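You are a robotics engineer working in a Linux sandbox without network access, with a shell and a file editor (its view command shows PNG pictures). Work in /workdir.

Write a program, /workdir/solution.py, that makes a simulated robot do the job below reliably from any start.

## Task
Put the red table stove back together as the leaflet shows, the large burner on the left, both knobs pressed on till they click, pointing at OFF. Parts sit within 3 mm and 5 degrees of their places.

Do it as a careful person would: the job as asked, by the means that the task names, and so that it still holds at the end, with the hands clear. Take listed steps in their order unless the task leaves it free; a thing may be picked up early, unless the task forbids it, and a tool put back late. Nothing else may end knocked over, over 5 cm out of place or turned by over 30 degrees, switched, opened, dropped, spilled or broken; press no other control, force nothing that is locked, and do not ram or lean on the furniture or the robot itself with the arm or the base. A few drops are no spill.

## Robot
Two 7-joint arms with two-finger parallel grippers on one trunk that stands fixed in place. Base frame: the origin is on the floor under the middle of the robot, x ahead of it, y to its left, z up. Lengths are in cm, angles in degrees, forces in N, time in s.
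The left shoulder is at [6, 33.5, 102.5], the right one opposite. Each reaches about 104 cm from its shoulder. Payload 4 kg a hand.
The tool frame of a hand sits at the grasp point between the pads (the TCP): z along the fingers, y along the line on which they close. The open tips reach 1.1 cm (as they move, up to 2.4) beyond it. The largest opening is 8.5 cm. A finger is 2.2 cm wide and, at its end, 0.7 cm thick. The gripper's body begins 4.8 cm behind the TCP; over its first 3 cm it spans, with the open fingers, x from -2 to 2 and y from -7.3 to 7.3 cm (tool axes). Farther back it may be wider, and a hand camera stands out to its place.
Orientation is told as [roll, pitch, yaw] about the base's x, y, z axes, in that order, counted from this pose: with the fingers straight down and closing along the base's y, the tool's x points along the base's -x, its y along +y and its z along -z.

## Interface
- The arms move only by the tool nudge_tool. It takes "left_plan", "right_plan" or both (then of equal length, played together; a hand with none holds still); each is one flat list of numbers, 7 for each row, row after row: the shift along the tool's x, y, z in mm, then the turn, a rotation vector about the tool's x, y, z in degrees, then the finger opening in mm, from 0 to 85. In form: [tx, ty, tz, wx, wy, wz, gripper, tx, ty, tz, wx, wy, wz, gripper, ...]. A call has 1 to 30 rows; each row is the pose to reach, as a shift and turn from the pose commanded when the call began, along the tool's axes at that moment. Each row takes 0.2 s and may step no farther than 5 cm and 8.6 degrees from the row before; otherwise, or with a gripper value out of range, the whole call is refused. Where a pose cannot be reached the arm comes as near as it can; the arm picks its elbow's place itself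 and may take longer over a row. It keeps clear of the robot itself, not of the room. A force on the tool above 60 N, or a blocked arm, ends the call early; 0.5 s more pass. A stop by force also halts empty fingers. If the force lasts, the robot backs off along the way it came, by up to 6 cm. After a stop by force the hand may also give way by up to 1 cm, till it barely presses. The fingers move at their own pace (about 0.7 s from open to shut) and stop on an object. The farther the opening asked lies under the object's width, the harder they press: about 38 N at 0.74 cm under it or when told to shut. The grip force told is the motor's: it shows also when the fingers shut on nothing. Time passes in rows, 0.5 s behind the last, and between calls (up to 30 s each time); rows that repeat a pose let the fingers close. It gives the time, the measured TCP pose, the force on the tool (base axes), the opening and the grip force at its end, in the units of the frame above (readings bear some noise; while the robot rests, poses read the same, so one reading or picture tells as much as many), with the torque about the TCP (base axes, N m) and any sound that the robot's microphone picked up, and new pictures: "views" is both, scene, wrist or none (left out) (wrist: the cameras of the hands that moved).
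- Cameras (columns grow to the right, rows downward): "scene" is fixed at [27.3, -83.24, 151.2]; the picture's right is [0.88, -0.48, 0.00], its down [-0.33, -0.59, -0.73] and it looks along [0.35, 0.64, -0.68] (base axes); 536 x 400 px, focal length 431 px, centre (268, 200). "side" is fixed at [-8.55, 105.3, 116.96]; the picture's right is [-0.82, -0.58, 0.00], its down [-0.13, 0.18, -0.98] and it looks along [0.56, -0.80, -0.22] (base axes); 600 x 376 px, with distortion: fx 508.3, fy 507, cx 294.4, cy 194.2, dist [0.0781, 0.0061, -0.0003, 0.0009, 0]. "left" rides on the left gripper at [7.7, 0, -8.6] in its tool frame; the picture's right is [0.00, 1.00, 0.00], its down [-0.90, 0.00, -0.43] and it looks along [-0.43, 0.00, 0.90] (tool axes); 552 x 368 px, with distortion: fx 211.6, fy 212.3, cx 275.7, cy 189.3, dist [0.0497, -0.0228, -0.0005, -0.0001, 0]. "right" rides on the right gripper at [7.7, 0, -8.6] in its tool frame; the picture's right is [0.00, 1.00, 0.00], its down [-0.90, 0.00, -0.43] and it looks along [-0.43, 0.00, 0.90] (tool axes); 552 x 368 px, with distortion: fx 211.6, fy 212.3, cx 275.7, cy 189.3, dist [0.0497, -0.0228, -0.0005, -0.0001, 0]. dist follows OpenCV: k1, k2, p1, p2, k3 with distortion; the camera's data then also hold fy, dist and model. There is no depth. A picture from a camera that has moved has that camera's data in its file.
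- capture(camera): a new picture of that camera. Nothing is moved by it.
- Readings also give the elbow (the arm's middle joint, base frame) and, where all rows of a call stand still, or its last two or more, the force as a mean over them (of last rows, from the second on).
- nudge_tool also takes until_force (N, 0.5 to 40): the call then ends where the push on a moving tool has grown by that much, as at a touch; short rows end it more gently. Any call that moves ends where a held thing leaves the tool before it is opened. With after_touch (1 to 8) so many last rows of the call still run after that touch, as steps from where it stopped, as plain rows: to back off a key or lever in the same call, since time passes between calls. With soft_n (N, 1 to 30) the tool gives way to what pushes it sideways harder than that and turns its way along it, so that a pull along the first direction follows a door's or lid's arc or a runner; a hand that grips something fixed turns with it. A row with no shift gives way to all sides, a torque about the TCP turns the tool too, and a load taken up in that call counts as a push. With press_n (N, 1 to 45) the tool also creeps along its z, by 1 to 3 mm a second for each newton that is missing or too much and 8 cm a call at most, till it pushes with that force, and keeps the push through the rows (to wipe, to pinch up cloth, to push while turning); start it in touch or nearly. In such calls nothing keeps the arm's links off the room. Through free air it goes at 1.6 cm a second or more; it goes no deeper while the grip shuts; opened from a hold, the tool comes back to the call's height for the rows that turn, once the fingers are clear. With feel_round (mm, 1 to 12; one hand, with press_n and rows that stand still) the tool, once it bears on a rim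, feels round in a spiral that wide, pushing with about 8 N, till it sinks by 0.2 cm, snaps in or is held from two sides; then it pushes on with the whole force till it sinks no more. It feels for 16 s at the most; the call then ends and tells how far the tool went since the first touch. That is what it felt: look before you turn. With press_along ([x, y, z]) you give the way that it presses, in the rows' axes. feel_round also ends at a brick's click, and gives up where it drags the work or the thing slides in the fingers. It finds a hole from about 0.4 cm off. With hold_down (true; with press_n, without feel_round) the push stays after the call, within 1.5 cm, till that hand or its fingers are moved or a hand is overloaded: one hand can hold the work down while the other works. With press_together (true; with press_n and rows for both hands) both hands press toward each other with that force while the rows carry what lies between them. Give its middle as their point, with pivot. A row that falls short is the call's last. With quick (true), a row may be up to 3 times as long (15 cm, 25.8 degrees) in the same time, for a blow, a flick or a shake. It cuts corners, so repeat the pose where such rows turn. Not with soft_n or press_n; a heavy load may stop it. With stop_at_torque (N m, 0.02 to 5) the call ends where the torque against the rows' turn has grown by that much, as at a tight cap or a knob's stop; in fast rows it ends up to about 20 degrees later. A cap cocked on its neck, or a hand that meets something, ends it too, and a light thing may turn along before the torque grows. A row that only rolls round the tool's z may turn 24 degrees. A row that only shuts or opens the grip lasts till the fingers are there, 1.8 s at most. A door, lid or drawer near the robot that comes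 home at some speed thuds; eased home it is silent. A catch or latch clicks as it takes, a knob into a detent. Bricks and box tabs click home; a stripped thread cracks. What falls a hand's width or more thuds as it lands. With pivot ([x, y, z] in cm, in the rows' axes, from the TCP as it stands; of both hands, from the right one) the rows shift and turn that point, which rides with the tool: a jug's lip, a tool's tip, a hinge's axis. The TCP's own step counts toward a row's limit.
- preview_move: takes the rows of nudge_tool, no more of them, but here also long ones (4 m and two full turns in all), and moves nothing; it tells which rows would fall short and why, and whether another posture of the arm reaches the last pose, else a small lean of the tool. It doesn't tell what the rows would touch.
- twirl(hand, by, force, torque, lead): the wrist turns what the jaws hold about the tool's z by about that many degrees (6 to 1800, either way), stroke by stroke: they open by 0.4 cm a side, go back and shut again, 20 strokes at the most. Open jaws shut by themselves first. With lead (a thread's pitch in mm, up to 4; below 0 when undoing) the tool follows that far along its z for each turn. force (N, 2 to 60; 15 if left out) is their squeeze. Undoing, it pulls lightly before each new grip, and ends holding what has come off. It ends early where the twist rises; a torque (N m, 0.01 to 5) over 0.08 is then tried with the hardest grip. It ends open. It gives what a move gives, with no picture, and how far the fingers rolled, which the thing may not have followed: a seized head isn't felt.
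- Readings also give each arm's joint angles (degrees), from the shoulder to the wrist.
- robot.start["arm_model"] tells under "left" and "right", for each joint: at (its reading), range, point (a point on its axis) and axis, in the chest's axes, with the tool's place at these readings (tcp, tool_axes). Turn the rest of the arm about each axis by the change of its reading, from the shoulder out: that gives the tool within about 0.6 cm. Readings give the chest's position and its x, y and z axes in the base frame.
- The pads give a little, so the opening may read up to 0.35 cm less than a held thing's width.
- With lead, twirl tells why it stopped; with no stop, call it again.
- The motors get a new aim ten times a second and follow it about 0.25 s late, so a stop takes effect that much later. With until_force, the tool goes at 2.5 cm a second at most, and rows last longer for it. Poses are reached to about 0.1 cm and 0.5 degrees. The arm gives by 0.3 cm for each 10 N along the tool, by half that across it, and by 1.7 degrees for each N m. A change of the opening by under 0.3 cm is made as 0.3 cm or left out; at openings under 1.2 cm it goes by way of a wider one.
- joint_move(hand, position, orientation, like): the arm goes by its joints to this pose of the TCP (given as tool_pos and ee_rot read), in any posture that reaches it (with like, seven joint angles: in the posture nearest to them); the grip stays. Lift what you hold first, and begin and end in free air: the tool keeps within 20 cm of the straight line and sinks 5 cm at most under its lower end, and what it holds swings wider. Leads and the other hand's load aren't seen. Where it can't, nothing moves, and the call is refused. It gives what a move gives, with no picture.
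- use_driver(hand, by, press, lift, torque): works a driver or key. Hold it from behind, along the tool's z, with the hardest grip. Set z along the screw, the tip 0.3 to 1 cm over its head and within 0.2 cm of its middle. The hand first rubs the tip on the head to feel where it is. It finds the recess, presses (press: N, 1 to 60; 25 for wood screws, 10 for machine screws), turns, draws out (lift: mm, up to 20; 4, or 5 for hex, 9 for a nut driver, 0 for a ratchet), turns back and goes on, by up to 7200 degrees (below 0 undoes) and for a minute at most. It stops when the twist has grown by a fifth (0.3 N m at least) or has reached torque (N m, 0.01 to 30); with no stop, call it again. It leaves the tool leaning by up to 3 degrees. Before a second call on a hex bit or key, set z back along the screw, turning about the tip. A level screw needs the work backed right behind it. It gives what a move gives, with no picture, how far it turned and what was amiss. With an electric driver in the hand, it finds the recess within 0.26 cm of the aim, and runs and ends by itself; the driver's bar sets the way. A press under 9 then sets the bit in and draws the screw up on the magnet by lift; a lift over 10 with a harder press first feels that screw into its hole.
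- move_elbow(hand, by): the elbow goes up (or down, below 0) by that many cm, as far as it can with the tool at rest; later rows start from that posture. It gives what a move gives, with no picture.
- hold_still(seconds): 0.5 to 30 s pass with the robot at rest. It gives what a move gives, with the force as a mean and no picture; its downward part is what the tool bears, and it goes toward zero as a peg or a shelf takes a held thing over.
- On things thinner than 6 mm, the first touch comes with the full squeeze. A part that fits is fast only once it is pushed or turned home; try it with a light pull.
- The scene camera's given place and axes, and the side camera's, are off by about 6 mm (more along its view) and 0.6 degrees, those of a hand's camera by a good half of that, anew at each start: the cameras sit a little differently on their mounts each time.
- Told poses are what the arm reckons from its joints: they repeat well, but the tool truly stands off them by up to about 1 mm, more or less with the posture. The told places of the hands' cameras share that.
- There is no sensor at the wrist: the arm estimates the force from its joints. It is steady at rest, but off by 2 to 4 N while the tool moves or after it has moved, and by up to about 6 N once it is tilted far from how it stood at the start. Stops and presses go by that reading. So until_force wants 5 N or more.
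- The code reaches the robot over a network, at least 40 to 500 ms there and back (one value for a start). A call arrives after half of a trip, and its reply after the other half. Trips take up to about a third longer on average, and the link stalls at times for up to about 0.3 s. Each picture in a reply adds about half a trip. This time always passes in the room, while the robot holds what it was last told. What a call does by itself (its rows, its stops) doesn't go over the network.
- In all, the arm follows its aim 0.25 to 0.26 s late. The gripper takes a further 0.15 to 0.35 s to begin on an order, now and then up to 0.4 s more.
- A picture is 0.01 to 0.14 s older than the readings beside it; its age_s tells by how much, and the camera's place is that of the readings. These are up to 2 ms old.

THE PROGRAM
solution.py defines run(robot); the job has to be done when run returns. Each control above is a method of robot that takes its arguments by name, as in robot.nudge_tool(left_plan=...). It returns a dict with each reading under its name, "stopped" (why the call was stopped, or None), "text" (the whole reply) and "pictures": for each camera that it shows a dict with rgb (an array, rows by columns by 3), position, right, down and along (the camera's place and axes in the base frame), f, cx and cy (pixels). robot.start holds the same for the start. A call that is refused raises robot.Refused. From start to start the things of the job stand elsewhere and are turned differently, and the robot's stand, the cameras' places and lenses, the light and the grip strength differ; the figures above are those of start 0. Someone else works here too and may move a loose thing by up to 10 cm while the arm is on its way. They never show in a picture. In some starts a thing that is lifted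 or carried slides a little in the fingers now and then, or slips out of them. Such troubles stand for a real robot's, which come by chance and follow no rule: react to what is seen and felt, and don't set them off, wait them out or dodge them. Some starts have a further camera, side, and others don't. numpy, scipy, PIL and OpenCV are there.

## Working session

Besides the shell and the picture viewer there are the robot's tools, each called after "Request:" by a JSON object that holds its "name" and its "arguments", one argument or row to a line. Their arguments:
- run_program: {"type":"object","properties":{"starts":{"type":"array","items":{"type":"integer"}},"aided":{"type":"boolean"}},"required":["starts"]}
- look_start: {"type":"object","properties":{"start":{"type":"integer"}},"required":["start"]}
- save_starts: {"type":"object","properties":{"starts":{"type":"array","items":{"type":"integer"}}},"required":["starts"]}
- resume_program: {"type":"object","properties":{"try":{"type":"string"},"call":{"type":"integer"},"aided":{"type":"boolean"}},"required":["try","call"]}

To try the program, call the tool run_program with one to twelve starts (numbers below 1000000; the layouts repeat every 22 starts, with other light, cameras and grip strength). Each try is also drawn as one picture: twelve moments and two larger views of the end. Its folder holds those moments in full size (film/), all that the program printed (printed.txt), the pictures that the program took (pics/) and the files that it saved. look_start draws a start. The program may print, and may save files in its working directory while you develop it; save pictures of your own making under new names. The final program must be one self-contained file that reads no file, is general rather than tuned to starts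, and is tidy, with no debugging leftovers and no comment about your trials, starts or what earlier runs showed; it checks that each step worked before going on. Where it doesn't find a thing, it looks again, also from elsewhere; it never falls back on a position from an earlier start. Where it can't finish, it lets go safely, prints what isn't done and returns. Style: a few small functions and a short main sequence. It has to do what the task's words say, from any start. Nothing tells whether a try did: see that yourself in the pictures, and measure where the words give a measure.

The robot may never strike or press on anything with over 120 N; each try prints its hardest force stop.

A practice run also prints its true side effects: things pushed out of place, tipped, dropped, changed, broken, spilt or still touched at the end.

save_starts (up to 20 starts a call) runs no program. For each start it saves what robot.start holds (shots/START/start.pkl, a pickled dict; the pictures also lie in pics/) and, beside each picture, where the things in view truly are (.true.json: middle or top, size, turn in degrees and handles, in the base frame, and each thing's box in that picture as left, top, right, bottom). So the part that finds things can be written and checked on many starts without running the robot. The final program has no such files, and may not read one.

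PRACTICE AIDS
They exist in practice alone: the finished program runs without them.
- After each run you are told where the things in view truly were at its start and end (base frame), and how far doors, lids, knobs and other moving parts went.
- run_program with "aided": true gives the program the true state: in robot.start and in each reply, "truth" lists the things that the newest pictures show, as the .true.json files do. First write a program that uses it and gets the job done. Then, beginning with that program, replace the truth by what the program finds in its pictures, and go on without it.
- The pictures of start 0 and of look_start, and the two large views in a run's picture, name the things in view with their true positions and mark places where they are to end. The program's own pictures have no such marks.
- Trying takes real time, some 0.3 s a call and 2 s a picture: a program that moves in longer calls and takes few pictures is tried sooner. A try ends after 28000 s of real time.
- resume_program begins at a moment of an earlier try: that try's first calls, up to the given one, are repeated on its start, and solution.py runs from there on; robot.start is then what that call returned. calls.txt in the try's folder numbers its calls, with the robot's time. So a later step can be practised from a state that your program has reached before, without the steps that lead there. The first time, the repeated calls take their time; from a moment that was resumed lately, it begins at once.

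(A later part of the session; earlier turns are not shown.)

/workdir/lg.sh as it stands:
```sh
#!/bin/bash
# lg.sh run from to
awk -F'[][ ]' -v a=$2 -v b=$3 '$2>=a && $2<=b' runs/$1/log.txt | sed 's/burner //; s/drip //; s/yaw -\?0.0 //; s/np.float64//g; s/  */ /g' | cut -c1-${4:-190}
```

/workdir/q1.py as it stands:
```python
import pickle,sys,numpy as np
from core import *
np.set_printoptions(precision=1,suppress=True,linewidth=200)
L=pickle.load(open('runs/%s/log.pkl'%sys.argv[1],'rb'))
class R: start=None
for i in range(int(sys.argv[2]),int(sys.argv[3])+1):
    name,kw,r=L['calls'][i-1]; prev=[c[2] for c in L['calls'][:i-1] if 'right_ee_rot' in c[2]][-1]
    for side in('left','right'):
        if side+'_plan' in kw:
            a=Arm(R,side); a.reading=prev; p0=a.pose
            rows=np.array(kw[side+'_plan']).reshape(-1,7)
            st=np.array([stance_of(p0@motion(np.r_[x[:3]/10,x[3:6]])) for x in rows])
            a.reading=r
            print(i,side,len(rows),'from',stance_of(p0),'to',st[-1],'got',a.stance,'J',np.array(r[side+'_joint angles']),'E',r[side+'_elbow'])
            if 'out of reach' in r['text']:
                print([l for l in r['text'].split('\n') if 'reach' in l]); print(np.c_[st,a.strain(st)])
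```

Request:
{"name": "run_program", "arguments": {
  "starts": [1001,1011,1002,1012,1003,1005,1015,1026,1036,554,508,502],
  "aided": true
}}

```text
start 1001: the program ran to its end; ended at 503 s after 195 calls; force stops 0; side effects: none; picture: runs/028_start1001/film.png
truly, at the start (base frame, cm): large drip ring middle [57.5, 46.2, 74.6], turned -177.0 degrees; large burner cup middle [71.0, 55.5, 75.4], turned 80.0 degrees; large burner crown middle [54.8, -15.7, 74.8], turned -132.0 degrees; large burner cap middle [56.7, 23.6, 74.6], turned -131.0 degrees; large pan support middle [81.8, 39.7, 76.7], turned -85.0 degrees; stove knob bezel middle [61.0, 33.9, 74.4], turned 110.0 degrees; small drip ring middle [72.0, -46.3, 74.6], turned -175.0 degrees; small burner cup middle [58.4, -29.6, 75.4], turned 98.0 degrees; small burner crown middle [54.5, 5.6, 74.8], turned 103.0 degrees; small burner cap middle [56.5, -2.3, 74.6], turned -68.0 degrees; small pan support middle [95.5, -34.4, 76.7], turned -76.0 degrees; stove knob bezel middle [59.9, -45.1, 74.4], turned 99.0 degrees; black stove knob middle [68.5, 33.1, 75.2], turned -83.0 degrees; black stove knob middle [53.5, -23.7, 75.2], turned 1.0 degrees; red table stove middle [74.0, 0.0, 77.9], turned -90.0 degrees
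truly, at the end (base frame, cm): large drip ring middle [57.5, 46.2, 74.6], turned -177.0 degrees; large burner cup middle [76.9, 10.5, 81.6], turned 21.0 degrees; large burner crown middle [54.8, -15.7, 74.8], turned -132.0 degrees; large burner cap middle [56.7, 23.6, 74.6], turned -131.0 degrees; large pan support middle [81.8, 39.7, 76.7], turned -85.0 degrees; stove knob bezel middle [61.0, 33.9, 74.4], turned 110.0 degrees; small drip ring middle [72.0, -46.3, 74.6], turned -175.0 degrees; small burner cup middle [76.8, -10.5, 81.6], turned 167.0 degrees; small burner crown middle [54.5, 5.6, 74.8], turned 103.0 degrees; small burner cap middle [56.5, -2.3, 74.6], turned -68.0 degrees; small pan support middle [95.5, -34.4, 76.7], turned -76.0 degrees; stove knob bezel middle [59.9, -45.1, 74.4], turned 99.0 degrees; black stove knob middle [68.5, 33.1, 75.2], turned -83.0 degrees; black stove knob middle [53.5, -23.7, 75.2], turned 1.0 degrees
[70] large burner cup: it has fallen over; setting it right
[126] small burner cup: it has fallen over; setting it right
[195] Not done: large drip ring, small drip ring, large burner crown, small burner crown, large burner cap, small burner cap, large pan support, small pan support, left bezel, right bezel, left knob, right knob

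start 1011: the program ran to its end; ended at 570 s after 216 calls; force stops 0; side effects: none; picture: runs/028_start1011/film.png
truly, at the start (base frame, cm): large drip ring middle [57.9, 44.7, 74.6], turned 80.0 degrees; large burner cup middle [54.7, 17.1, 75.4], turned 140.0 degrees; large burner crown middle [51.8, -20.0, 74.8], turned 53.0 degrees; large burner cap middle [53.9, 0.2, 74.6], turned -93.0 degrees; large pan support middle [80.4, 27.3, 76.7], turned -110.0 degrees; stove knob bezel middle [64.7, 25.0, 74.4], turned -161.0 degrees; small drip ring middle [66.8, -55.9, 74.6], turned -32.0 degrees; small burner cup middle [61.7, -35.4, 75.4], turned -109.0 degrees; small burner crown middle [56.1, 7.4, 74.8], turned 7.0 degrees; small burner cap middle [56.2, -7.6, 74.6], turned -90.0 degrees; small pan support middle [78.0, -36.6, 76.7], turned 165.0 degrees; stove knob bezel middle [88.7, -48.7, 74.4], turned 24.0 degrees; black stove knob middle [56.0, 27.0, 75.2], turned 49.0 degrees; black stove knob middle [56.4, -42.8, 75.2], turned 133.0 degrees; red table stove middle [74.0, -5.0, 77.9], turned -90.0 degrees
truly, at the end (base frame, cm): large drip ring middle [57.9, 44.7, 74.6], turned 80.0 degrees; large burner cup middle [76.8, 5.5, 81.6], turned -177.0 degrees; large burner crown middle [51.8, -20.0, 74.8], turned 53.0 degrees; large burner cap middle [53.9, 0.2, 74.6], turned -93.0 degrees; large pan support middle [80.4, 27.3, 76.7], turned -110.0 degrees; stove knob bezel middle [64.7, 25.0, 74.4], turned -161.0 degrees; small drip ring middle [66.8, -55.9, 74.6], turned -32.0 degrees; small burner cup middle [76.8, -15.6, 81.6], turned -13.0 degrees; small burner crown middle [56.1, 7.4, 74.8], turned 7.0 degrees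; small burner cap middle [56.2, -7.6, 74.6], turned -90.0 degrees; small pan support middle [78.0, -36.6, 76.7], turned 165.0 degrees; stove knob bezel middle [88.7, -48.7, 74.4], turned 24.0 degrees; black stove knob middle [56.0, 27.0, 75.2], turned 49.0 degrees; black stove knob middle [56.4, -42.8, 75.2], turned 133.0 degrees
[70] large burner cup: it has fallen over; setting it right
[131] small burner cup: it has fallen over; setting it right
[134] small burner cup: it is not where it was; looking again
[140] small burner cup: it has fallen over; setting it right
[216] Not done: large drip ring, small drip ring, large burner crown, small burner crown, large burner cap, small burner cap, large pan support, small pan support, left bezel, right bezel, left knob, right knob

start 1002: the program ran to its end; ended at 571 s after 236 calls; force stops 0; side effects: none; picture: runs/028_start1002/film.png
truly, at the start (base frame, cm): large drip ring middle [60.1, 41.2, 74.6], turned -32.0 degrees; large burner cup middle [60.5, 16.1, 75.4], turned -96.0 degrees; large burner crown middle [63.0, -19.4, 74.8], turned -89.0 degrees; large burner cap middle [62.1, 0.4, 74.6], turned -175.0 degrees; large pan support middle [81.5, 34.3, 76.7], turned -81.0 degrees; stove knob bezel middle [66.3, 24.1, 74.4], turned 170.0 degrees; small drip ring middle [63.2, -51.7, 74.6], turned 105.0 degrees; small burner cup middle [61.0, -34.4, 75.4], turned 107.0 degrees; small burner crown middle [62.6, 8.7, 74.8], turned -174.0 degrees; small burner cap middle [59.1, -11.0, 74.6], turned -112.0 degrees; small pan support middle [79.0, -41.9, 76.7], turned -72.0 degrees; stove knob bezel middle [54.8, -20.9, 74.4], turned 119.0 degrees; black stove knob middle [59.7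, 25.7, 75.2], turned -83.0 degrees; black stove knob middle [73.7, -29.7, 75.2], turned -80.0 degrees
truly, at the end (base frame, cm): large drip ring middle [60.1, 41.2, 74.6], turned -32.0 degrees; large burner cup middle [81.9, 5.5, 81.6], turned -65.0 degrees; large burner crown middle [81.9, 5.5, 83.1], turned -60.0 degrees; large burner cap middle [62.1, 0.4, 74.6], turned -175.0 degrees; large pan support middle [81.5, 34.3, 76.7], turned -81.0 degrees; stove knob bezel middle [66.3, 24.1, 74.4], turned 170.0 degrees; small drip ring middle [63.2, -51.7, 74.6], turned 105.0 degrees; small burner cup middle [81.8, -15.5, 81.6], turned 122.0 degrees; small burner crown middle [81.8, -15.6, 83.1], turned 88.0 degrees; small burner cap middle [59.1, -11.0, 74.6], turned -112.0 degrees; small pan support middle [79.0, -41.9, 76.7], turned -72.0 degrees; stove knob bezel middle [54.8, -20.9, 74.4], turned 119.0 degrees; black stove knob middle [59.7, 25.7, 75.2], turned -83.0 degrees; black stove knob middle [73.7, -29.7, 75.2], turned -80.0 degrees
[156] small burner crown: it has fallen over; setting it right
[236] Not done: large drip ring, small drip ring, large burner cap, small burner cap, large pan support, small pan support, left bezel, right bezel, left knob, right knob

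start 1012: the program ran to its end; ended at 714 s after 247 calls; force stops 0; side effects: none; picture: runs/028_start1012/film.png
truly, at the start (base frame, cm): large drip ring middle [59.7, 28.4, 74.6], turned 165.0 degrees; large burner cup middle [57.3, 10.5, 75.4], turned -82.0 degrees; large burner crown middle [57.0, -27.3, 74.8], turned -68.0 degrees; large burner cap middle [54.4, -6.4, 74.6], turned 157.0 degrees; large pan support middle [82.7, 23.2, 76.7], turned -70.0 degrees; stove knob bezel middle [67.5, 15.5, 74.4], turned -108.0 degrees; small drip ring middle [55.3, -43.8, 74.6], turned -166.0 degrees; small burner cup middle [68.6, -52.1, 75.4], turned -169.0 degrees; small burner crown middle [54.6, 2.4, 74.8], turned 173.0 degrees; small burner cap middle [55.7, -14.6, 74.6], turned -24.0 degrees; small pan support middle [82.9, -42.0, 76.7], turned 88.0 degrees; stove knob bezel middle [71.8, -36.6, 74.4], turned 160.0 degrees; black stove knob middle [74.4, 38.3, 75.2], turned -39.0 degrees; black stove knob middle [86.5, -54.9, 75.2], turned 135.0 degrees; red table stove middle [74.0, -10.0, 77.9], turned -90.0 degrees
truly, at the end (base frame, cm): large drip ring middle [59.7, 28.4, 74.6], turned 165.0 degrees; large burner cup middle [76.8, 0.5, 81.6], turned -82.0 degrees; large burner crown middle [76.8, 0.5, 83.1], turned -62.0 degrees; large burner cap middle [54.4, -6.4, 74.6], turned 157.0 degrees; large pan support middle [82.7, 23.2, 76.7], turned -70.0 degrees; stove knob bezel middle [67.5, 15.5, 74.4], turned -108.0 degrees; small drip ring middle [55.3, -43.8, 74.6], turned -166.0 degrees; small burner cup middle [76.8, -20.5, 81.6], turned -140.0 degrees; small burner crown middle [76.8, -20.5, 83.1], turned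 114.0 degrees; small burner cap middle [55.7, -14.6, 74.6], turned -24.0 degrees; small pan support middle [82.9, -42.0, 76.7], turned 88.0 degrees; stove knob bezel middle [71.8, -36.6, 74.4], turned 160.0 degrees; black stove knob middle [74.4, 38.3, 75.2], turned -39.0 degrees; black stove knob middle [86.5, -54.9, 75.2], turned 135.0 degrees
[117] large burner crown: it has fallen over; setting it right
[177] small burner crown: it has fallen over; setting it right
[247] Not done: large drip ring, small drip ring, large burner cap, small burner cap, large pan support, small pan support, left bezel, right bezel, left knob, right knob

start 1003: the program ran to its end; ended at 738 s after 327 calls; force stops 0; side effects: none; picture: runs/028_start1003/film.png
truly, at the start (base frame, cm): large drip ring middle [54.9, 41.9, 74.6], turned -131.0 degrees; large burner cup middle [60.1, 21.1, 75.4], turned 95.0 degrees; large burner crown middle [55.3, -18.2, 74.8], turned 34.0 degrees; large burner cap middle [52.6, -0.2, 74.6], turned 19.0 degrees; large pan support middle [81.1, 23.7, 76.7], turned 174.0 degrees; stove knob bezel middle [73.5, 37.8, 74.4], turned 72.0 degrees; small drip ring middle [57.9, -50.9, 74.6], turned 93.0 degrees; small burner cup middle [66.2, -30.4, 75.4], turned 86.0 degrees; small burner crown middle [56.2, 10.4, 74.8], turned 169.0 degrees; small burner cap middle [54.6, -8.9, 74.6], turned 32.0 degrees; small pan support middle [78.6, -34.7, 76.7], turned -120.0 degrees; stove knob bezel middle [57.5, -39.5, 74.4], turned 73.0 degrees; black stove knob middle [69.9, 22.8, 75.2], turned -133.0 degrees; black stove knob middle [69.8, -48.0, 75.2], turned 146.0 degrees; red table stove middle [74.0, -5.0, 77.9],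 turned -90.0 degrees
truly, at the end (base frame, cm): large drip ring middle [54.9, 41.9, 74.6], turned -131.0 degrees; large burner cup middle [76.9, 5.5, 81.6], turned 94.0 degrees; large burner crown middle [76.9, 5.5, 83.1], turned 49.0 degrees; large burner cap middle [76.9, 5.4, 84.0], turned 106.0 degrees; large pan support middle [81.1, 23.7, 76.7], turned 174.0 degrees; stove knob bezel middle [73.5, 37.8, 74.4], turned 72.0 degrees; small drip ring middle [57.9, -50.9, 74.6], turned 93.0 degrees; small burner cup middle [76.8, -15.5, 81.6], turned -168.0 degrees; small burner crown middle [76.8, -15.5, 83.1], turned 139.0 degrees; small burner cap middle [76.8, -15.5, 84.0], turned 79.0 degrees; small pan support middle [78.6, -34.7, 76.7], turned -120.0 degrees; stove knob bezel middle [57.5, -39.5, 74.4], turned 73.0 degrees; black stove knob middle [69.9, 22.8, 75.2], turned -133.0 degrees; black stove knob middle [69.8, -48.0, 75.2], turned 146.0 degrees
[158] large burner cap: it has fallen over; setting it right
[230] small burner cap: it is not where it was; looking again
[255] small burner cap: it has fallen over; setting it right
[327] Not done: large drip ring, small drip ring, large pan support, small pan support, left bezel, right bezel, left knob, right knob

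start 1005: the program ran to its end; ended at 566 s after 225 calls; force stops 0; side effects: none; picture: runs/028_start1005/film.png
truly, at the start (base frame, cm): large drip ring middle [61.4, 41.6, 74.6], turned -109.0 degrees; large burner cup middle [56.3, 26.3, 75.4], turned 149.0 degrees; large burner crown middle [52.4, -20.7, 74.8], turned -92.0 degrees; large burner cap middle [53.5, 0.5, 74.6], turned -89.0 degrees; large pan support middle [81.1, 28.2, 76.7], turned 36.0 degrees; stove knob bezel middle [64.6, 22.2, 74.4], turned 89.0 degrees; small drip ring middle [70.2, -42.8, 74.6], turned 93.0 degrees; small burner cup middle [56.6, -35.0, 75.4], turned -91.0 degrees; small burner crown middle [57.6, 10.6, 74.8], turned 139.0 degrees; small burner cap middle [58.2, -7.1, 74.6], turned -169.0 degrees; small pan support middle [88.3, -33.9, 76.7], turned 68.0 degrees; stove knob bezel middle [65.2, -31.2, 74.4], turned -65.0 degrees; black stove knob middle [73.7, 44.4, 75.2], turned -31.0 degrees; black stove knob middle [61.7, -57.5, 75.2], turned 5.0 degrees; red table stove middle [74.0, -5.0, 77.9], turned -90.0 degrees
truly, at the end (base frame, cm): large drip ring middle [61.4, 41.6, 74.6], turned -109.0 degrees; large burner cup middle [56.3, 26.3, 75.4], turned 149.0 degrees; large burner crown middle [52.4, -20.7, 74.8], turned -92.0 degrees; large burner cap middle [53.5, 0.5, 74.6], turned -89.0 degrees; large pan support middle [81.1, 28.2, 76.7], turned 36.0 degrees; stove knob bezel middle [65.7, -1.0, 80.4], turned 45.0 degrees; small drip ring middle [70.2, -42.8, 74.6], turned 93.0 degrees; small burner cup middle [56.6, -35.0, 75.4], turned -91.0 degrees; small burner crown middle [57.6, 10.6, 74.8], turned 139.0 degrees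; small burner cap middle [58.2, -7.1, 74.6], turned -169.0 degrees; small pan support middle [88.3, -33.9, 76.7], turned 68.0 degrees; stove knob bezel middle [65.6, -9.0, 80.4], turned -111.0 degrees; black stove knob middle [73.7, 44.4, 75.2], turned -31.0 degrees; black stove knob middle [61.7, -57.5, 75.2], turned 5.0 degrees
[66] left bezel: it has fallen over; setting it right
[152] right bezel: it has fallen over; setting it right
[225] Not done: large drip ring, small drip ring, large burner cup, small burner cup, large burner crown, small burner crown, large burner cap, small burner cap, large pan support, small pan support, left knob, right knob

start 1015: the program ran to its end; ended at 580 s after 232 calls; force stops 0; side effects: none; picture: runs/028_start1015/film.png
truly, at the start (base frame, cm): large drip ring middle [61.4, 40.6, 74.6], turned -15.0 degrees; large burner cup middle [66.5, 25.6, 75.4], turned -144.0 degrees; large burner crown middle [57.7, -20.6, 74.8], turned -87.0 degrees; large burner cap middle [75.4, 23.2, 74.6], turned 172.0 degrees; large pan support middle [93.3, 22.5, 76.7], turned 51.0 degrees; stove knob bezel middle [64.8, 15.5, 74.4], turned -163.0 degrees; small drip ring middle [57.9, -51.3, 74.6], turned 17.0 degrees; small burner cup middle [55.4, -30.7, 75.4], turned 39.0 degrees; small burner crown middle [56.4, 0.6, 74.8], turned -90.0 degrees; small burner cap middle [57.4, -8.8, 74.6], turned -114.0 degrees; small pan support middle [77.9, -44.2, 76.7], turned 25.0 degrees; stove knob bezel middle [62.1, -39.7, 74.4], turned -76.0 degrees; black stove knob middle [76.2, 38.4, 75.2], turned -16.0 degrees; black stove knob middle [69.1, -63.0, 75.2], turned -66.0 degrees; red table stove middle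 [74.0, -10.0, 77.9], turned -90.0 degrees
truly, at the end (base frame, cm): large drip ring middle [61.4, 40.6, 74.6], turned -15.0 degrees; large burner cup middle [66.5, 25.6, 75.4], turned -144.0 degrees; large burner crown middle [57.7, -20.6, 74.8], turned -87.0 degrees; large burner cap middle [75.4, 23.2, 74.6], turned 172.0 degrees; large pan support middle [93.3, 22.5, 76.7], turned 51.0 degrees; stove knob bezel middle [65.7, -5.9, 80.4], turned 89.0 degrees; small drip ring middle [57.9, -51.3, 74.6], turned 17.0 degrees; small burner cup middle [55.4, -30.7, 75.4], turned 39.0 degrees; small burner crown middle [56.4, 0.6, 74.8], turned -90.0 degrees; small burner cap middle [57.4, -8.8, 74.6], turned -114.0 degrees; small pan support middle [77.9, -44.2, 76.7], turned 25.0 degrees; stove knob bezel middle [65.6, -14.0, 80.4], turned 8.0 degrees; black stove knob middle [76.2, 38.4, 75.2], turned -16.0 degrees; black stove knob middle [69.1, -63.0, 75.2], turned -66.0 degrees
[66] left bezel: it has fallen over; setting it right
[157] right bezel: it has fallen over; setting it right
[232] Not done: large drip ring, small drip ring, large burner cup, small burner cup, large burner crown, small burner crown, large burner cap, small burner cap, large pan support, small pan support, left knob, right knob

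start 1026: the program ran to its end; ended at 873 s after 285 calls; force stops 0; side effects: none; picture: runs/028_start1026/film.png
truly, at the start (base frame, cm): large drip ring middle [62.7, 45.8, 74.6], turned -175.0 degrees; large burner cup middle [58.1, 24.7, 75.4], turned -10.0 degrees; large burner crown middle [56.5, -16.1, 74.8], turned 57.0 degrees; large burner cap middle [55.5, -2.7, 74.6], turned 134.0 degrees; large pan support middle [90.8, 25.8, 76.7], turned -172.0 degrees; stove knob bezel middle [62.4, 32.0, 74.4], turned -106.0 degrees; small drip ring middle [57.1, -42.5, 74.6], turned -77.0 degrees; small burner cup middle [53.5, -30.0, 75.4], turned 168.0 degrees; small burner crown middle [49.4, 19.4, 74.8], turned -124.0 degrees; small burner cap middle [57.5, 7.0, 74.6], turned -178.0 degrees; small pan support middle [77.4, -36.3, 76.7], turned -122.0 degrees; stove knob bezel middle [63.1, -31.7, 74.4], turned -91.0 degrees; black stove knob middle [72.7, 28.9, 75.2], turned 67.0 degrees; black stove knob middle [73.4, -50.1, 75.2], turned 20.0 degrees; red table stove middle [74.0, -5.0, 77.9], turned -90.0 degrees
truly, at the end (base frame, cm): large drip ring middle [62.7, 45.8, 74.6], turned -175.0 degrees; large burner cup middle [58.1, 24.7, 75.4], turned -10.0 degrees; large burner crown middle [56.5, -16.1, 74.8], turned 57.0 degrees; large burner cap middle [55.5, -2.7, 74.6], turned 134.0 degrees; large pan support middle [90.8, 25.8, 76.7], turned -172.0 degrees; stove knob bezel middle [62.4, 32.0, 74.4], turned -106.0 degrees; small drip ring middle [57.1, -42.5, 74.6], turned -77.0 degrees; small burner cup middle [53.5, -30.0, 75.4], turned 168.0 degrees; small burner crown middle [49.4, 19.4, 74.8], turned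 -124.0 degrees; small burner cap middle [57.5, 7.0, 74.6], turned -178.0 degrees; small pan support middle [77.4, -36.3, 76.7], turned -122.0 degrees; stove knob bezel middle [63.1, -31.7, 74.4], turned -91.0 degrees; black stove knob middle [65.7, -1.0, 82.1], turned -90.0 degrees; black stove knob middle [64.5, -54.9, 75.2], turned 75.0 degrees
[141] right knob: it has fallen over; setting it right
[162] right knob: it has fallen over; setting it right
[183] right knob: it has fallen over; setting it right
[204] right knob: it has fallen over; setting it right
[225] right knob: it has fallen over; setting it right
[247] right knob: it has fallen over; setting it right
[269] right knob: it has fallen over; setting it right
[279] GAVE UP the right knob could not be put on
[285] Not done: large drip ring, small drip ring, large burner cup, small burner cup, large burner crown, small burner crown, large burner cap, small burner cap, large pan support, small pan support, left bezel, right bezel, right knob

start 1036: the program ran to its end; ended at 1144 s after 359 calls; force stops 0; side effects: none; picture: runs/028_start1036/film.png
truly, at the start (base frame, cm): large drip ring middle [59.7, 36.2, 74.6], turned -42.0 degrees; large burner cup middle [52.9, 17.8, 75.4], turned 21.0 degrees; large burner crown middle [55.0, -22.6, 74.8], turned 164.0 degrees; large burner cap middle [57.7, -8.6, 74.6], turned -91.0 degrees; large pan support middle [95.6, 20.3, 76.7], turned 10.0 degrees; stove knob bezel middle [72.1, 22.1, 74.4], turned -109.0 degrees; small drip ring middle [62.7, -47.7, 74.6], turned -90.0 degrees; small burner cup middle [61.9, -35.7, 75.4], turned -110.0 degrees; small burner crown middle [56.2, 2.3, 74.8], turned -104.0 degrees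; small burner cap middle [50.0, -9.6, 74.6], turned 158.0 degrees; small pan support middle [76.6, -52.4, 76.7], turned -1.0 degrees; stove knob bezel middle [77.4, -37.7, 74.4], turned -31.0 degrees; black stove knob middle [82.7, 23.3, 75.2], turned 86.0 degrees; black stove knob middle [65.7, -62.4, 75.2], turned 33.0 degrees; red table stove middle [74.0, -10.0, 77.9], turned -90.0 degrees
truly, at the end (base frame, cm): large drip ring middle [59.7, 36.2, 74.6], turned -42.0 degrees; large burner cup middle [52.4, 18.5, 75.4], turned 21.0 degrees; large burner crown middle [55.0, -22.6, 74.8], turned 164.0 degrees; large burner cap middle [57.7, -8.6, 74.6], turned -91.0 degrees; large pan support middle [95.6, 20.3, 76.7], turned 10.0 degrees; stove knob bezel middle [72.1, 22.1, 74.4], turned -109.0 degrees; small drip ring middle [62.7, -47.7, 74.6], turned -90.0 degrees; small burner cup middle [61.9, -35.7, 75.4], turned -110.0 degrees; small burner crown middle [56.2, 2.3, 74.8], turned -104.0 degrees; small burner cap middle [50.0, -9.6, 74.6], turned 158.0 degrees; small pan support middle [76.6, -52.4, 76.7], turned -1.0 degrees; stove knob bezel middle [77.4, -37.7, 74.4], turned -31.0 degrees; black stove knob middle [55.1, 23.0, 75.2], turned -172.0 degrees; black stove knob middle [65.7, -62.4, 75.2], turned 33.0 degrees
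[73] left knob: it has fallen over; setting it right
[76] left knob: the fingers met something; looking again
[91] left knob: it has fallen over; setting it right
[94] left knob: the fingers met something; looking again
[109] left knob: it has fallen over; setting it right
[112] left knob: the fingers met something; looking again
[127] left knob: it has fallen over; setting it right
[130] left knob: the fingers met something; looking again
[145] left knob: it has fallen over; setting it right
[149] left knob: the fingers met something; looking again
[163] left knob: it has fallen over; setting it right
[165] left knob: the fingers met something; looking again
[179] left knob: it has fallen over; setting it right
[182] left knob: the fingers met something; looking again
[184] GAVE UP the left knob could not be put on
[196] right knob: it has fallen over; setting it right
[199] right knob: the fingers met something; looking again
[214] right knob: it has fallen over; setting it right
[218] right knob: the fingers met something; looking again
[233] right knob: it has fallen over; setting it right
[255] right knob: it has fallen over; setting it right
[279] right knob: it has fallen over; setting it right
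[283] right knob: the fingers met something; looking again
[298] right knob: it has fallen over; setting it right
[303] right knob: the fingers met something; looking again
[320] right knob: it has fallen over; setting it right
[343] right knob: it has fallen over; setting it right
[353] GAVE UP the right knob could not be put on
[359] Not done: large drip ring, small drip ring, large burner cup, small burner cup, large burner crown, small burner crown, large burner cap, small burner cap, large pan support, small pan support, left bezel, right bezel, left knob, right knob

start 554: the program ran to its end; ended at 890 s after 406 calls; force stops 0; side effects: none; picture: runs/028_start554/film.png
truly, at the start (base frame, cm): large drip ring middle [59.5, 20.5, 74.6], turned -84.0 degrees; large burner cup middle [57.4, 6.5, 75.4], turned -97.0 degrees; large burner crown middle [54.6, -28.4, 74.8], turned -92.0 degrees; large burner cap middle [54.9, -10.7, 74.6], turned -90.0 degrees; large pan support middle [77.1, 15.7, 76.7], turned -135.0 degrees; stove knob bezel middle [64.9, 33.5, 74.4], turned -156.0 degrees; small drip ring middle [53.8, -48.7, 74.6], turned -157.0 degrees; small burner cup middle [57.2, -35.7, 75.4], turned 9.0 degrees; small burner crown middle [55.0, -2.8, 74.8], turned -84.0 degrees; small burner cap middle [55.0, -20.3, 74.6], turned -90.0 degrees; small pan support middle [74.6, -49.0, 76.7], turned -168.0 degrees; stove knob bezel middle [59.2, -67.7, 74.4], turned 39.0 degrees; black stove knob middle [76.0, 30.8, 75.2], turned 110.0 degrees; black stove knob middle [67.8, -65.6, 75.2], turned 178.0 degrees; red table stove middle [74.0, -15.0, 77.9], turned -90.0 degrees
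truly, at the end (base frame, cm): large drip ring middle [76.8, -4.5, 80.6], turned -101.0 degrees; large burner cup middle [76.8, -4.5, 81.6], turned -96.0 degrees; large burner crown middle [76.8, -4.5, 83.1], turned -92.0 degrees; large burner cap middle [76.8, -4.4, 84.0], turned -91.0 degrees; large pan support middle [76.7, -4.4, 83.0], turned -180.0 degrees; stove knob bezel middle [65.7, -11.0, 80.4], turned -156.0 degrees; small drip ring middle [76.8, -25.6, 80.6], turned -144.0 degrees; small burner cup middle [76.8, -25.6, 81.6], turned 39.0 degrees; small burner crown middle [76.8, -25.6, 83.1], turned -115.0 degrees; small burner cap middle [76.8, -25.5, 84.0], turned -89.0 degrees; small pan support middle [76.9, -25.6, 83.0], turned -180.0 degrees; stove knob bezel middle [65.7, -19.0, 80.4], turned 85.0 degrees; black stove knob middle [65.7, -11.0, 82.1], turned -91.0 degrees; black stove knob middle [65.7, -19.0, 82.1], turned -90.0 degrees
[53] large drip ring: it is not where it was; looking again
[406] The stove is together.

start 508: the program ran to its end; ended at 984 s after 442 calls; force stops 0; side effects: none; picture: runs/028_start508/film.png
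truly, at the start (base frame, cm): large drip ring middle [59.7, 36.2, 74.6], turned -42.0 degrees; large burner cup middle [52.9, 17.8, 75.4], turned 21.0 degrees; large burner crown middle [55.0, -22.6, 74.8], turned 164.0 degrees; large burner cap middle [57.7, -8.6, 74.6], turned -91.0 degrees; large pan support middle [95.6, 20.3, 76.7], turned 10.0 degrees; stove knob bezel middle [72.1, 22.1, 74.4], turned -109.0 degrees; small drip ring middle [62.7, -47.7, 74.6], turned -90.0 degrees; small burner cup middle [61.9, -35.7, 75.4], turned -110.0 degrees; small burner crown middle [56.2, 2.3, 74.8], turned -104.0 degrees; small burner cap middle [50.0, -9.6, 74.6], turned 158.0 degrees; small pan support middle [76.6, -52.4, 76.7], turned -1.0 degrees; stove knob bezel middle [77.4, -37.7, 74.4], turned -31.0 degrees; black stove knob middle [82.7, 23.3, 75.2], turned 86.0 degrees; black stove knob middle [65.7, -62.4, 75.2], turned 33.0 degrees; red table stove middle [74.0, -10.0, 77.9], turned -90.0 degrees
truly, at the end (base frame, cm): large drip ring middle [76.9, 0.5, 80.6], turned -78.0 degrees; large burner cup middle [76.8, 0.4, 81.6], turned 37.0 degrees; large burner crown middle [76.8, 0.4, 83.1], turned 158.0 degrees; large burner cap middle [76.7, 0.5, 84.0], turned -75.0 degrees; large pan support middle [76.9, 0.5, 83.0], turned 0.0 degrees; stove knob bezel middle [65.6, -6.0, 80.4], turned -94.0 degrees; small drip ring middle [76.8, -20.6, 80.6], turned -62.0 degrees; small burner cup middle [76.8, -20.5, 81.6], turned -125.0 degrees; small burner crown middle [76.8, -20.5, 83.1], turned -119.0 degrees; small burner cap middle [76.8, -20.5, 84.0], turned 142.0 degrees; small pan support middle [76.8, -20.4, 83.0], turned 90.0 degrees; stove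 knob bezel middle [65.6, -14.0, 80.4], turned -46.0 degrees; black stove knob middle [65.7, -6.0, 82.1], turned -90.0 degrees; black stove knob middle [65.7, -14.0, 82.1], turned -90.0 degrees
[154] large burner crown: the fingers did not get it; looking again
[442] The stove is together.

start 502: the program ran to its end; ended at 815 s after 427 calls; force stops 0; side effects: none; picture: runs/028_start502/film.png
truly, at the start (base frame, cm): large drip ring middle [64.6, 27.7, 74.6], turned -14.0 degrees; large burner cup middle [55.0, 7.4, 75.4], turned 95.0 degrees; large burner crown middle [57.7, -31.7, 74.8], turned -179.0 degrees; large burner cap middle [54.3, -9.6, 74.6], turned 99.0 degrees; large pan support middle [81.0, 23.2, 76.7], turned -8.0 degrees; stove knob bezel middle [62.2, 10.6, 74.4], turned 164.0 degrees; small drip ring middle [58.4, -58.5, 74.6], turned -170.0 degrees; small burner cup middle [58.6, -40.4, 75.4], turned -133.0 degrees; small burner crown middle [56.6, -0.9, 74.8], turned -89.0 degrees; small burner cap middle [54.5, -17.2, 74.6], turned 28.0 degrees; small pan support middle [75.3, -46.7, 76.7], turned -14.0 degrees; stove knob bezel middle [86.6, -59.7, 74.4], turned -127.0 degrees; black stove knob middle [77.3, 36.4, 75.2], turned 2.0 degrees; black stove knob middle [97.5, -41.7, 75.2], turned -137.0 degrees; red table stove middle [74.0, -15.0, 77.9], turned -90.0 degrees
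truly, at the end (base frame, cm): large drip ring middle [76.8, -4.6, 80.6], turned -59.0 degrees; large burner cup middle [76.8, -4.6, 81.6], turned 129.0 degrees; large burner crown middle [76.7, -4.5, 83.1], turned -164.0 degrees; large burner cap middle [76.7, -4.5, 84.0], turned 84.0 degrees; large pan support middle [76.9, -4.6, 83.0], turned 0.0 degrees; stove knob bezel middle [65.6, -11.0, 80.4], turned -152.0 degrees; small drip ring middle [76.9, -25.5, 80.6], turned -142.0 degrees; small burner cup middle [76.8, -25.5, 81.6], turned -133.0 degrees; small burner crown middle [76.8, -25.5, 83.1], turned -104.0 degrees; small burner cap middle [76.8, -25.5, 84.0], turned 27.0 degrees; small pan support middle [76.8, -25.5, 83.0], turned 0.0 degrees; stove knob bezel middle [65.7, -19.0, 80.4], turned -112.0 degrees; black stove knob middle [65.7, -11.0, 82.1], turned -90.0 degrees; black stove knob middle [65.7, -19.0, 82.1], turned -90.0 degrees
[99] large burner cup: it is not where it was; looking again
[427] The stove is together.
```

```bash
cd /workdir; cp core.py core_v028.py; ./lg.sh 028_start1026 60 290 200 | grep -v ELBOW; python3 q1.py 028_start1026 141 190 | cut -c1-200 | grep -v "^.* left "
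```

```text
[64 150s] search 12s knob DOUBT err [ 1.95 -18.77 7.27] yaw -87.4 lean 0.3/0 [73.05 16.53 82.47]
[81 193s] survey 10.0s ((21.0), (-23.0), (18.5)) 14 []
[88 213s] search 8s knob D err [ 0.06 -0.04 0.07] lean 0.0/0 [71.16 35.26 75.27]
[88 213s] PLAN knob cost 17 left tilt 15 h -116->-0 roll 0 0.2s
[90 224s] aim [0.04 0.04 0. ]
[92 230s] fit measure_part knob v40 sc 0.73 sh 1.00 col 0.9 mv [0.05 0.04 0. ] err [ 0.11 -0. 0.07] yaw -0.2 lean 0.0/0 
[97 240s] fit in_hand knob v41 sc 0.50 sh 0.95 col 0.8 mv [-0.01 -0.01 -0.02] err [0. 0. 0.05] yaw -0.2 lean 0.1/0 
[100 251s] fit in_hand knob v42 sc 0.42 sh 1.00 col 0.7 mv [ 0.03 0.12 -0.02] err [-0.11 -0.04 -0.04] yaw -0.2 lean 0.2/0 
[104 257s] fit in_hand knob v43 sc 0.42 sh 1.00 col 0.8 mv [ 0.05 0.07 -0.04] err [-0.01 -0.02 0.01] yaw -0.2 lean 0.3/0 
[107 262s] fit in_hand knob v44 sc 0.33 sh 1.00 col 0.8 mv [ 0.03 0.07 -0.04] err [-0.02 0.04 0.01] yaw -0.3 lean 0.3/0 
[108 267s] text {'press_n': 32} ['heard: snap']
[110 272s] follow let_go {} off [ 0.05 -0.05 -2.44 -0.07 -0.8 0.1 ] F [0.4, 0.8, -1.4] w 2.6
[115 282s] fit is_home knob v45 sc 0.48 sh 0.97 col 0.7 mv [ 0.02 -0.03 0.01] err [-0.02 -0.1 -0.02] yaw -1.8 lean 0.0/0 
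[115 282s] PLAN knob cost 2 right tilt 15 h -4->-4 roll 0 1.0s
[117 289s] fit measure_part knob v47 sc 0.62 sh 0.98 col 0.9 mv [-0.05 -0.03 0. ] err [-0.02 -0.05 0.07] yaw -0.4 lean 0.0/0 
[122 299s] fit in_hand knob v48 sc 0.50 sh 0.98 col 0.9 mv [-0.01 -0.06 -0.05] err [-0.03 -0.1 0.01] yaw -0.4 lean 0.2/0 
[124 309s] DROP knob [ 70.91 -25.71 81.31]
[124 309s] >>> right knob: test drop; looking again
[141 355s] search 41s knob D err [-0.05 -0.09 0.1 ] yaw 166.9 lean 128.7/128 [ 80.65 -30.69 75.3 ]
[141 355s] >>> right knob: it has fallen over; setting it right
[141 355s] PLAN knob cost 1055 right tilt 141 h -2->-2 roll 0 4.9s
[147 401s] text {'until_force': 7} ['stopped in row 9 (right hand): the force on the tool changed by as much as was asked; the comma']
[147 401s] follow set_down {'until_force': 7} off [ 0.03 -0.5 1.87 -0.14 0.13 0.16] F [3.2, 0.5, 1.7] w 3.4
[162 441s] search 34s knob D err [-0.12 0.04 0.07] yaw -7.6 lean 129.7/128 [ 64.78 -53.56 75.27]
[162 441s] >>> right knob: it has fallen over; setting it right
[162 441s] PLAN knob cost 79 right tilt 117 h -75->-75 roll 0 2.8s
[168 481s] text {'until_force': 7} ['stopped in row 10 (right hand): the force on the tool changed by as much as was asked; the comm']
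[168 481s] follow set_down {'until_force': 7} off [ 0.12 -0.74 1.31 -0.46 0.22 -0.06] F [1.4, -0.8, 0.4] w 3.4
[183 520s] search 30s knob D err [-0.04 0.01 0.06] yaw 3.2 lean 129.4/128 [ 64.56 -54.99 75.26]
[183 520s] >>> right knob: it has fallen over; setting it right
[183 520s] PLAN knob cost 92 right tilt 133 h -108->-108 roll 0 2.2s
[189 556s] text {'until_force': 7} ['stopped in row 10 (right hand): the force on the tool changed by as much as was asked; the comm']
[189 556s] follow set_down {'until_force': 7} off [ 0.21 -0.54 1.7 -0.06 0.35 0. ] F [2.2, -0.1, 1.6] w 3.35
[204 593s] search 27s knob D err [-0.1 -0.01 0.06] yaw -1.6 lean 128.9/128 [ 65.2 -53.71 75.26]
[204 593s] >>> right knob: it has fallen over; setting it right
[204 593s] PLAN knob cost 98 right tilt 117 h -96->-96 roll 0 2.2s
[210 628s] text {'until_force': 7} ['stopped in row 10 (right hand): the force on the tool changed by as much as was asked; the comm']
[210 628s] follow set_down {'until_force': 7} off [ 0.11 -0.77 1.33 -0.02 0.43 -0.23] F [1.8, 1.0, 2.1] w 3.4
[225 669s] search 32s knob D err [-0.09 -0.04 0.07] yaw 37.6 lean 128.5/128 [ 65.01 -54.04 75.27]
[225 669s] >>> right knob: it has fallen over; setting it right
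[225 669s] PLAN knob cost 98 right tilt 117 h -72->-72 roll 0 2.4s
[231 705s] text {'until_force': 7} ['stopped in row 10 (right hand): the force on the tool changed by as much as was asked; the comm']
[231 705s] follow set_down {'until_force': 7} off [ 0.04 -0.81 1.37 0.2 -0.19 0.2 ] F [3.4, 1.2, 1.4] w 3.35
[247 745s] search 28s knob D err [-0. -0.06 0.11] yaw 11.1 lean 128.8/128 [ 65.4 -54.66 75.31]
[247 745s] >>> right knob: it has fallen over; setting it right
[247 745s] PLAN knob cost 90 right tilt 125 h -49->-49 roll 0 2.3s
[254 781s] text {'until_force': 7} ['stopped in row 9 (right hand): the force on the tool changed by as much as was asked; the comma']
[254 781s] follow set_down {'until_force': 7} off [ 0.05 -0.8 1.54 0.12 -0.09 -0.09] F [2.7, 0.9, 1.0] w 3.35
[269 817s] search 26s knob D err [-0.09 -0.06 0.08] yaw -33.3 lean 128.3/128 [ 65.21 -54.46 75.28]
[269 817s] >>> right knob: it has fallen over; setting it right
[269 817s] PLAN knob cost 99 right tilt 117 h -69->-69 roll 0 2.2s
[276 853s] text {'until_force': 7} ['stopped in row 10 (right hand): the force on the tool changed by as much as was asked; the comm']
[276 853s] follow set_down {'until_force': 7} off [ 0.11 -0.75 1.4 0.16 0.09 -0.07] F [2.8, 0.9, 1.3] w 3.4
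[279 861s] >>> GAVE UP the right knob could not be put on
[285 873s] >>> Not done: large ring, small drip ring, large cup, small burner cup, large burner crown, small burner crown, large burner cap, small burner cap, large pan support, small pan support, lef
[285 873s] wall 1705 cpu 297 {'joint_move': 21, 'capture': 196, 'nudge_tool': 1073, 'move_elbow': 3}
142 right 6 from [ 81.5 -31.6  84.5   2.1  19.8  -0.2] to [ 79.6 -31.3  84.3 -13.   12.1   5.2] got [ 79.6 -31.3  84.3 -13.1  12.2   5.3] J [ -2.6  60.6  -8.5  46.2   6.1  60.5 -16.7] E [42.48, -35.21
143 right 18 from [ 79.6 -31.3  84.3 -13.1  12.2   5.3] to [ 79.7 -30.7  77.4 -13.   12.1   5.2] got [ 79.7 -30.7  77.4 -12.9  12.2   5.4] J [ -2.   65.2  -7.9  49.2   6.1  52.9 -17.1] E [44.08, -34.8
144 right 3 from [ 79.7 -30.7  77.4 -12.9  12.2   5.4] to [ 79.7 -30.7  77.4 -12.9  12.2   5.4] got [ 79.8 -30.7  77.4 -12.9  12.1   5.2] J [ -1.9  65.3  -7.8  48.8   6.2  53.3 -17.2] E [44.19, -34.81
145 right 6 from [ 79.8 -30.7  77.4 -12.9  12.1   5.2] to [ 79.7 -30.7  78.6 -12.9  12.1   5.2] got [ 79.7 -30.6  78.6 -12.9  11.9   5.1] J [ -1.8  64.5  -7.8  48.4   6.1  54.6 -17.2] E [43.91, -34.8,
146 right 28 from [ 79.7 -30.6  78.6 -12.9  11.9   5.1] to [ 64.2 -50.2  78.2 -80.   53.   -0. ] got [ 64.3 -50.3  78.  -80.   53.    0.4] J [ 35.   72.2  52.1  86.4   7.6  34.2 -98.9] E [39.41, -10.6
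147 right 14 from [ 64.3 -50.3  78.  -80.   53.    0.4] to [ 64.2 -49.3  74.9 -80.   53.   -0. ] got [ 64.2 -49.8  76.8 -80.1  53.1   0.1] J [ 35.4  73.8  51.9  85.7   7.   34.4 -99.7] E [39.48, -10.2
148 right 3 from [ 64.2 -49.8  76.8 -80.1  53.1   0.1] to [ 64.2 -49.8  76.8 -80.1  53.1   0.1] got [ 64.2 -49.8  76.8 -80.1  53.1   0.1] J [ 35.3  73.7  51.8  85.7   7.   34.4 -99.7] E [39.48, -10.2,
149 right 6 from [ 64.2 -49.8  76.8 -80.1  53.1   0.1] to [ 64.2 -49.8  79.3 -80.1  53.1   0.1] got [ 64.2 -49.8  79.3 -80.1  53.1   0.2] J [ 35.7  70.9  52.5  86.3   7.7  35.7 -98.1] E [38.89, -10.4,
150 right 15 from [ 64.2 -49.8  79.3 -80.1  53.1   0.2] to [ 56. -48. 104. -10.  20.  -0.] got [ 56.1 -48.1 104.   -9.9  19.7   0.3] J [-34.3  18.2 -21.   90.6   5.4  52.8   2.9] E [16.3, -40.82, 142.
151 right 9 from [ 56.1 -48.1 104.   -9.9  19.7   0.3] to [ 57.6 -54.9  84.5 -16.9  20.    0. ] got [ 57.6 -55.   84.5 -16.8  20.1  -0.2] J [-32.2  36.2 -11.3 102.   11.2  22.7  -2.1] E [26.6, -46.59,
153 right 5 from [ 57.6 -55.   84.5 -16.8  20.1  -0.2] to [ 64.  -54.4  84.5 -16.9  20.    0. ] got [ 64.1 -54.4  84.5 -17.1  20.   -0.1] J [-27.6  41.7 -11.   89.8  12.7  29.5  -6.5] E [30.49, -46.4,
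155 right 5 from [ 64.1 -54.4  84.5 -17.1  20.   -0.1] to [ 65.7 -48.2  84.5 -16.9  20.    0. ] got [ 65.7 -48.1  84.6 -17.2  20.1  -0.2] J [-18.3  41.   -7.4  90.6  12.9  29.2 -13.8] E [32.01, -42.21
157 right 6 from [ 65.7 -48.1  84.6 -17.2  20.1  -0.2] to [ 55.3 -53.6  84.5 -18.9  20.    0. ] got [ 55.4 -53.7  84.5 -18.5  20.    0.3] J [-31.8  33.8 -11.  107.   12.   20.1  -5.5] E [25.49, -45.7,
159 right 5 from [ 55.4 -53.7  84.5 -18.5  20.    0.3] to [ 60.2 -57.8  84.5 -18.9  20.    0. ] got [ 60.1 -57.8  84.4 -19.   19.9   0.3] J [-33.8  39.7 -12.1  94.5  11.4  27.1  -2.6] E [28.01, -48.3,
161 right 5 from [ 60.1 -57.8  84.4 -19.   19.9   0.3] to [ 65.8 -54.6  84.5 -18.9  20.    0. ] got [ 65.9 -54.5  84.5 -19.1  19.7  -0.2] J [-25.2  43.5  -8.9  85.6  11.6  32.   -8. ] E [31.88, -45.82
163 right 12 from [ 65.9 -54.5  84.5 -19.1  19.7  -0.2] to [ 65.  -53.2  79.8 -66.  -12.8  -4. ] got [ 65.  -53.3  79.8 -65.8 -12.3  -3.9] J [-21.9  66.2   0.2  41.3  -5.9  84.2 -43.2] E [41.5, -47.8,
164 right 8 from [ 65.  -53.3  79.8 -65.8 -12.3  -3.9] to [ 64.8 -53.3  77.3 -66.  -12.8  -4. ] got [ 64.8 -53.3  77.4 -65.9 -12.7  -4.1] J [-22.   68.    0.2  42.   -6.1  82.  -42.7] E [42.03, -48.1,
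165 right 3 from [ 64.8 -53.3  77.4 -65.9 -12.7  -4.1] to [ 64.8 -53.3  77.4 -65.9 -12.7  -4.1] got [ 64.8 -53.3  77.4 -65.9 -12.9  -4.1] J [-22.1  68.3   0.1  41.5  -6.2  82.5 -42.7] E [42.01, -48.21
166 right 6 from [ 64.8 -53.3  77.4 -65.9 -12.9  -4.1] to [ 64.8 -53.3  78.6 -65.9 -12.9  -4.1] got [ 64.8 -53.3  78.6 -65.9 -12.9  -4.1] J [-22.1  67.4   0.2  41.1  -6.2  83.7 -42.8] E [41.81, -48.1,
167 right 19 from [ 64.8 -53.3  78.6 -65.9 -12.9  -4.1] to [ 64.6 -50.8  78.1 -80.   52.9  -0.1] got [ 64.6 -50.8  78.1 -79.7  53.    0. ] J [  32.    69.9   46.9   85.7   17.1   35.  -105.3] E [40.01
168 right 14 from [ 64.6 -50.8  78.1 -79.7  53.    0. ] to [ 64.2 -49.2  75.4 -80.   52.9  -0.1] got [ 64.3 -50.   76.7 -80.5  53.1  -0.1] J [  32.7   71.7   46.6   84.8   16.1   35.9 -106.5] E [40.1,
169 right 3 from [ 64.3 -50.   76.7 -80.5  53.1  -0.1] to [ 64.3 -50.   76.7 -80.5  53.1  -0.1] got [ 64.4 -50.   76.7 -80.4  52.5  -0.2] J [  32.2   71.3   46.2   84.8   16.    35.9 -106. ] E [40.19,
170 right 6 from [ 64.4 -50.   76.7 -80.4  52.5  -0.2] to [ 64.4 -50.   79.2 -80.4  52.5  -0.2] got [ 64.3 -50.   79.2 -80.4  52.5  -0.2] J [  32.6   68.4   46.8   85.6   16.5   37.  -104.4] E [39.49,
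171 right 16 from [ 64.3 -50.   79.2 -80.4  52.5  -0.2] to [ 56. -48. 104. -10.  20.   0.] got [ 56.  -47.9 104.   -9.6  20.4  -0.2] J [-41.2  18.9 -31.   91.5  10.7  52.   -1.3] E [15.59, -42.19, 142
172 right 8 from [ 56.  -47.9 104.   -9.6  20.4  -0.2] to [ 55.1 -48.   84.5 -16.8  20.    0. ] got [ 55.1 -48.   84.5 -16.9  19.9   0.1] J [-27.   32.  -13.7 111.2  23.   18.8 -20.9] E [25.5, -43.5, 
174 right 5 from [ 55.1 -48.   84.5 -16.9  19.9   0.1] to [ 56.8 -54.3  84.5 -16.8  20.    0. ] got [ 56.8 -54.3  84.5 -16.9  19.9   0.1] J [-36.8  36.2 -18.4 103.5  21.7  23.1 -11.9] E [25.41, -48.2,
176 right 5 from [ 56.8 -54.3  84.5 -16.9  19.9   0.1] to [ 63.2 -54.8  84.5 -16.8  20.    0. ] got [ 63.2 -54.8  84.5 -16.9  19.9   0. ] J [-32.7  42.1 -17.8  90.8  20.9  29.9 -12. ] E [29.29, -48.58
178 right 5 from [ 63.2 -54.8  84.5 -16.9  19.9   0. ] to [ 57.3 -58.1  84.5 -20.2  20.    0. ] got [ 57.2 -58.1  84.5 -20.1  20.    0. ] J [-39.1  37.9 -17.6  99.7  20.1  24.9 -10. ] E [25.59, -49.7,
180 right 5 from [ 57.2 -58.1  84.5 -20.1  20.    0. ] to [ 63.7 -58.1  84.5 -20.2  20.    0. ] got [ 63.8 -58.1  84.5 -20.1  20.    0. ] J [-34.6  43.8 -17.5  87.   20.6  32.  -11.9] E [29.5, -49.9, 
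182 right 5 from [ 63.8 -58.1  84.5 -20.1  20.    0. ] to [ 65.9 -52.1  84.5 -20.2  20.    0. ] got [ 65.9 -52.1  84.6 -20.1  20.   -0.1] J [-25.7  43.1 -14.2  87.3  20.7  31.8 -19. ] E [31.6, -45.91,
184 right 14 from [ 65.9 -52.1  84.6 -20.1  20.   -0.1] to [ 65.3 -54.3  79.8 -86.7   2.9  -9.9] got [ 65.3 -54.3  79.7 -87.    3.  -10. ] J [-15.5  64.1   4.   45.8   2.7  78.4 -70. ] E [42.3, -43.6,
185 right 8 from [ 65.3 -54.3  79.7 -87.    3.  -10. ] to [ 64.9 -54.3  77.3 -86.7   2.9  -9.9] got [ 64.9 -54.3  77.4 -86.5   3.  -10. ] J [-15.5  64.9   4.1  48.6   2.8  74.9 -69.7] E [42.6, -43.69,
186 right 3 from [ 64.9 -54.3  77.4 -86.5   3.  -10. ] to [ 64.9 -54.3  77.4 -86.5   3.  -10. ] got [ 64.9 -54.3  77.4 -86.5   3.   -9.9] J [-15.5  64.8   4.1  48.6   2.8  74.9 -69.7] E [42.6, -43.69,
187 right 6 from [ 64.9 -54.3  77.4 -86.5   3.   -9.9] to [ 64.9 -54.3  78.6 -86.5   3.   -9.9] got [ 64.9 -54.3  78.6 -86.5   3.   -9.9] J [-15.5  64.    4.1  48.2   2.8  76.1 -69.6] E [42.29, -43.61
188 right 15 from [ 64.9 -54.3  78.6 -86.5   3.   -9.9] to [ 64.6 -50.4  78.2 -80.   53.1  -0.1] got [ 64.6 -50.3  78.3 -80.2  53.3   0. ] J [  28.1   66.7   37.9   84.8   30.9   39.1 -116.1] E [40.51
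189 right 15 from [ 64.6 -50.3  78.3 -80.2  53.3   0. ] to [ 64.2 -49.2  75.1 -80.   53.1  -0.1] got [ 64.4 -49.8  76.8 -80.1  53.5  -0.1] J [  29.    68.6   38.1   84.8   30.5   38.4 -117.3] E [40.71
190 right 3 from [ 64.4 -49.8  76.8 -80.1  53.5  -0.1] to [ 64.4 -49.8  76.8 -80.1  53.5  -0.1] got [ 64.4 -49.8  76.8 -80.1  52.7   0. ] J [  28.5   68.    37.7   85.    30.3   38.1 -116.9] E [40.69,
```

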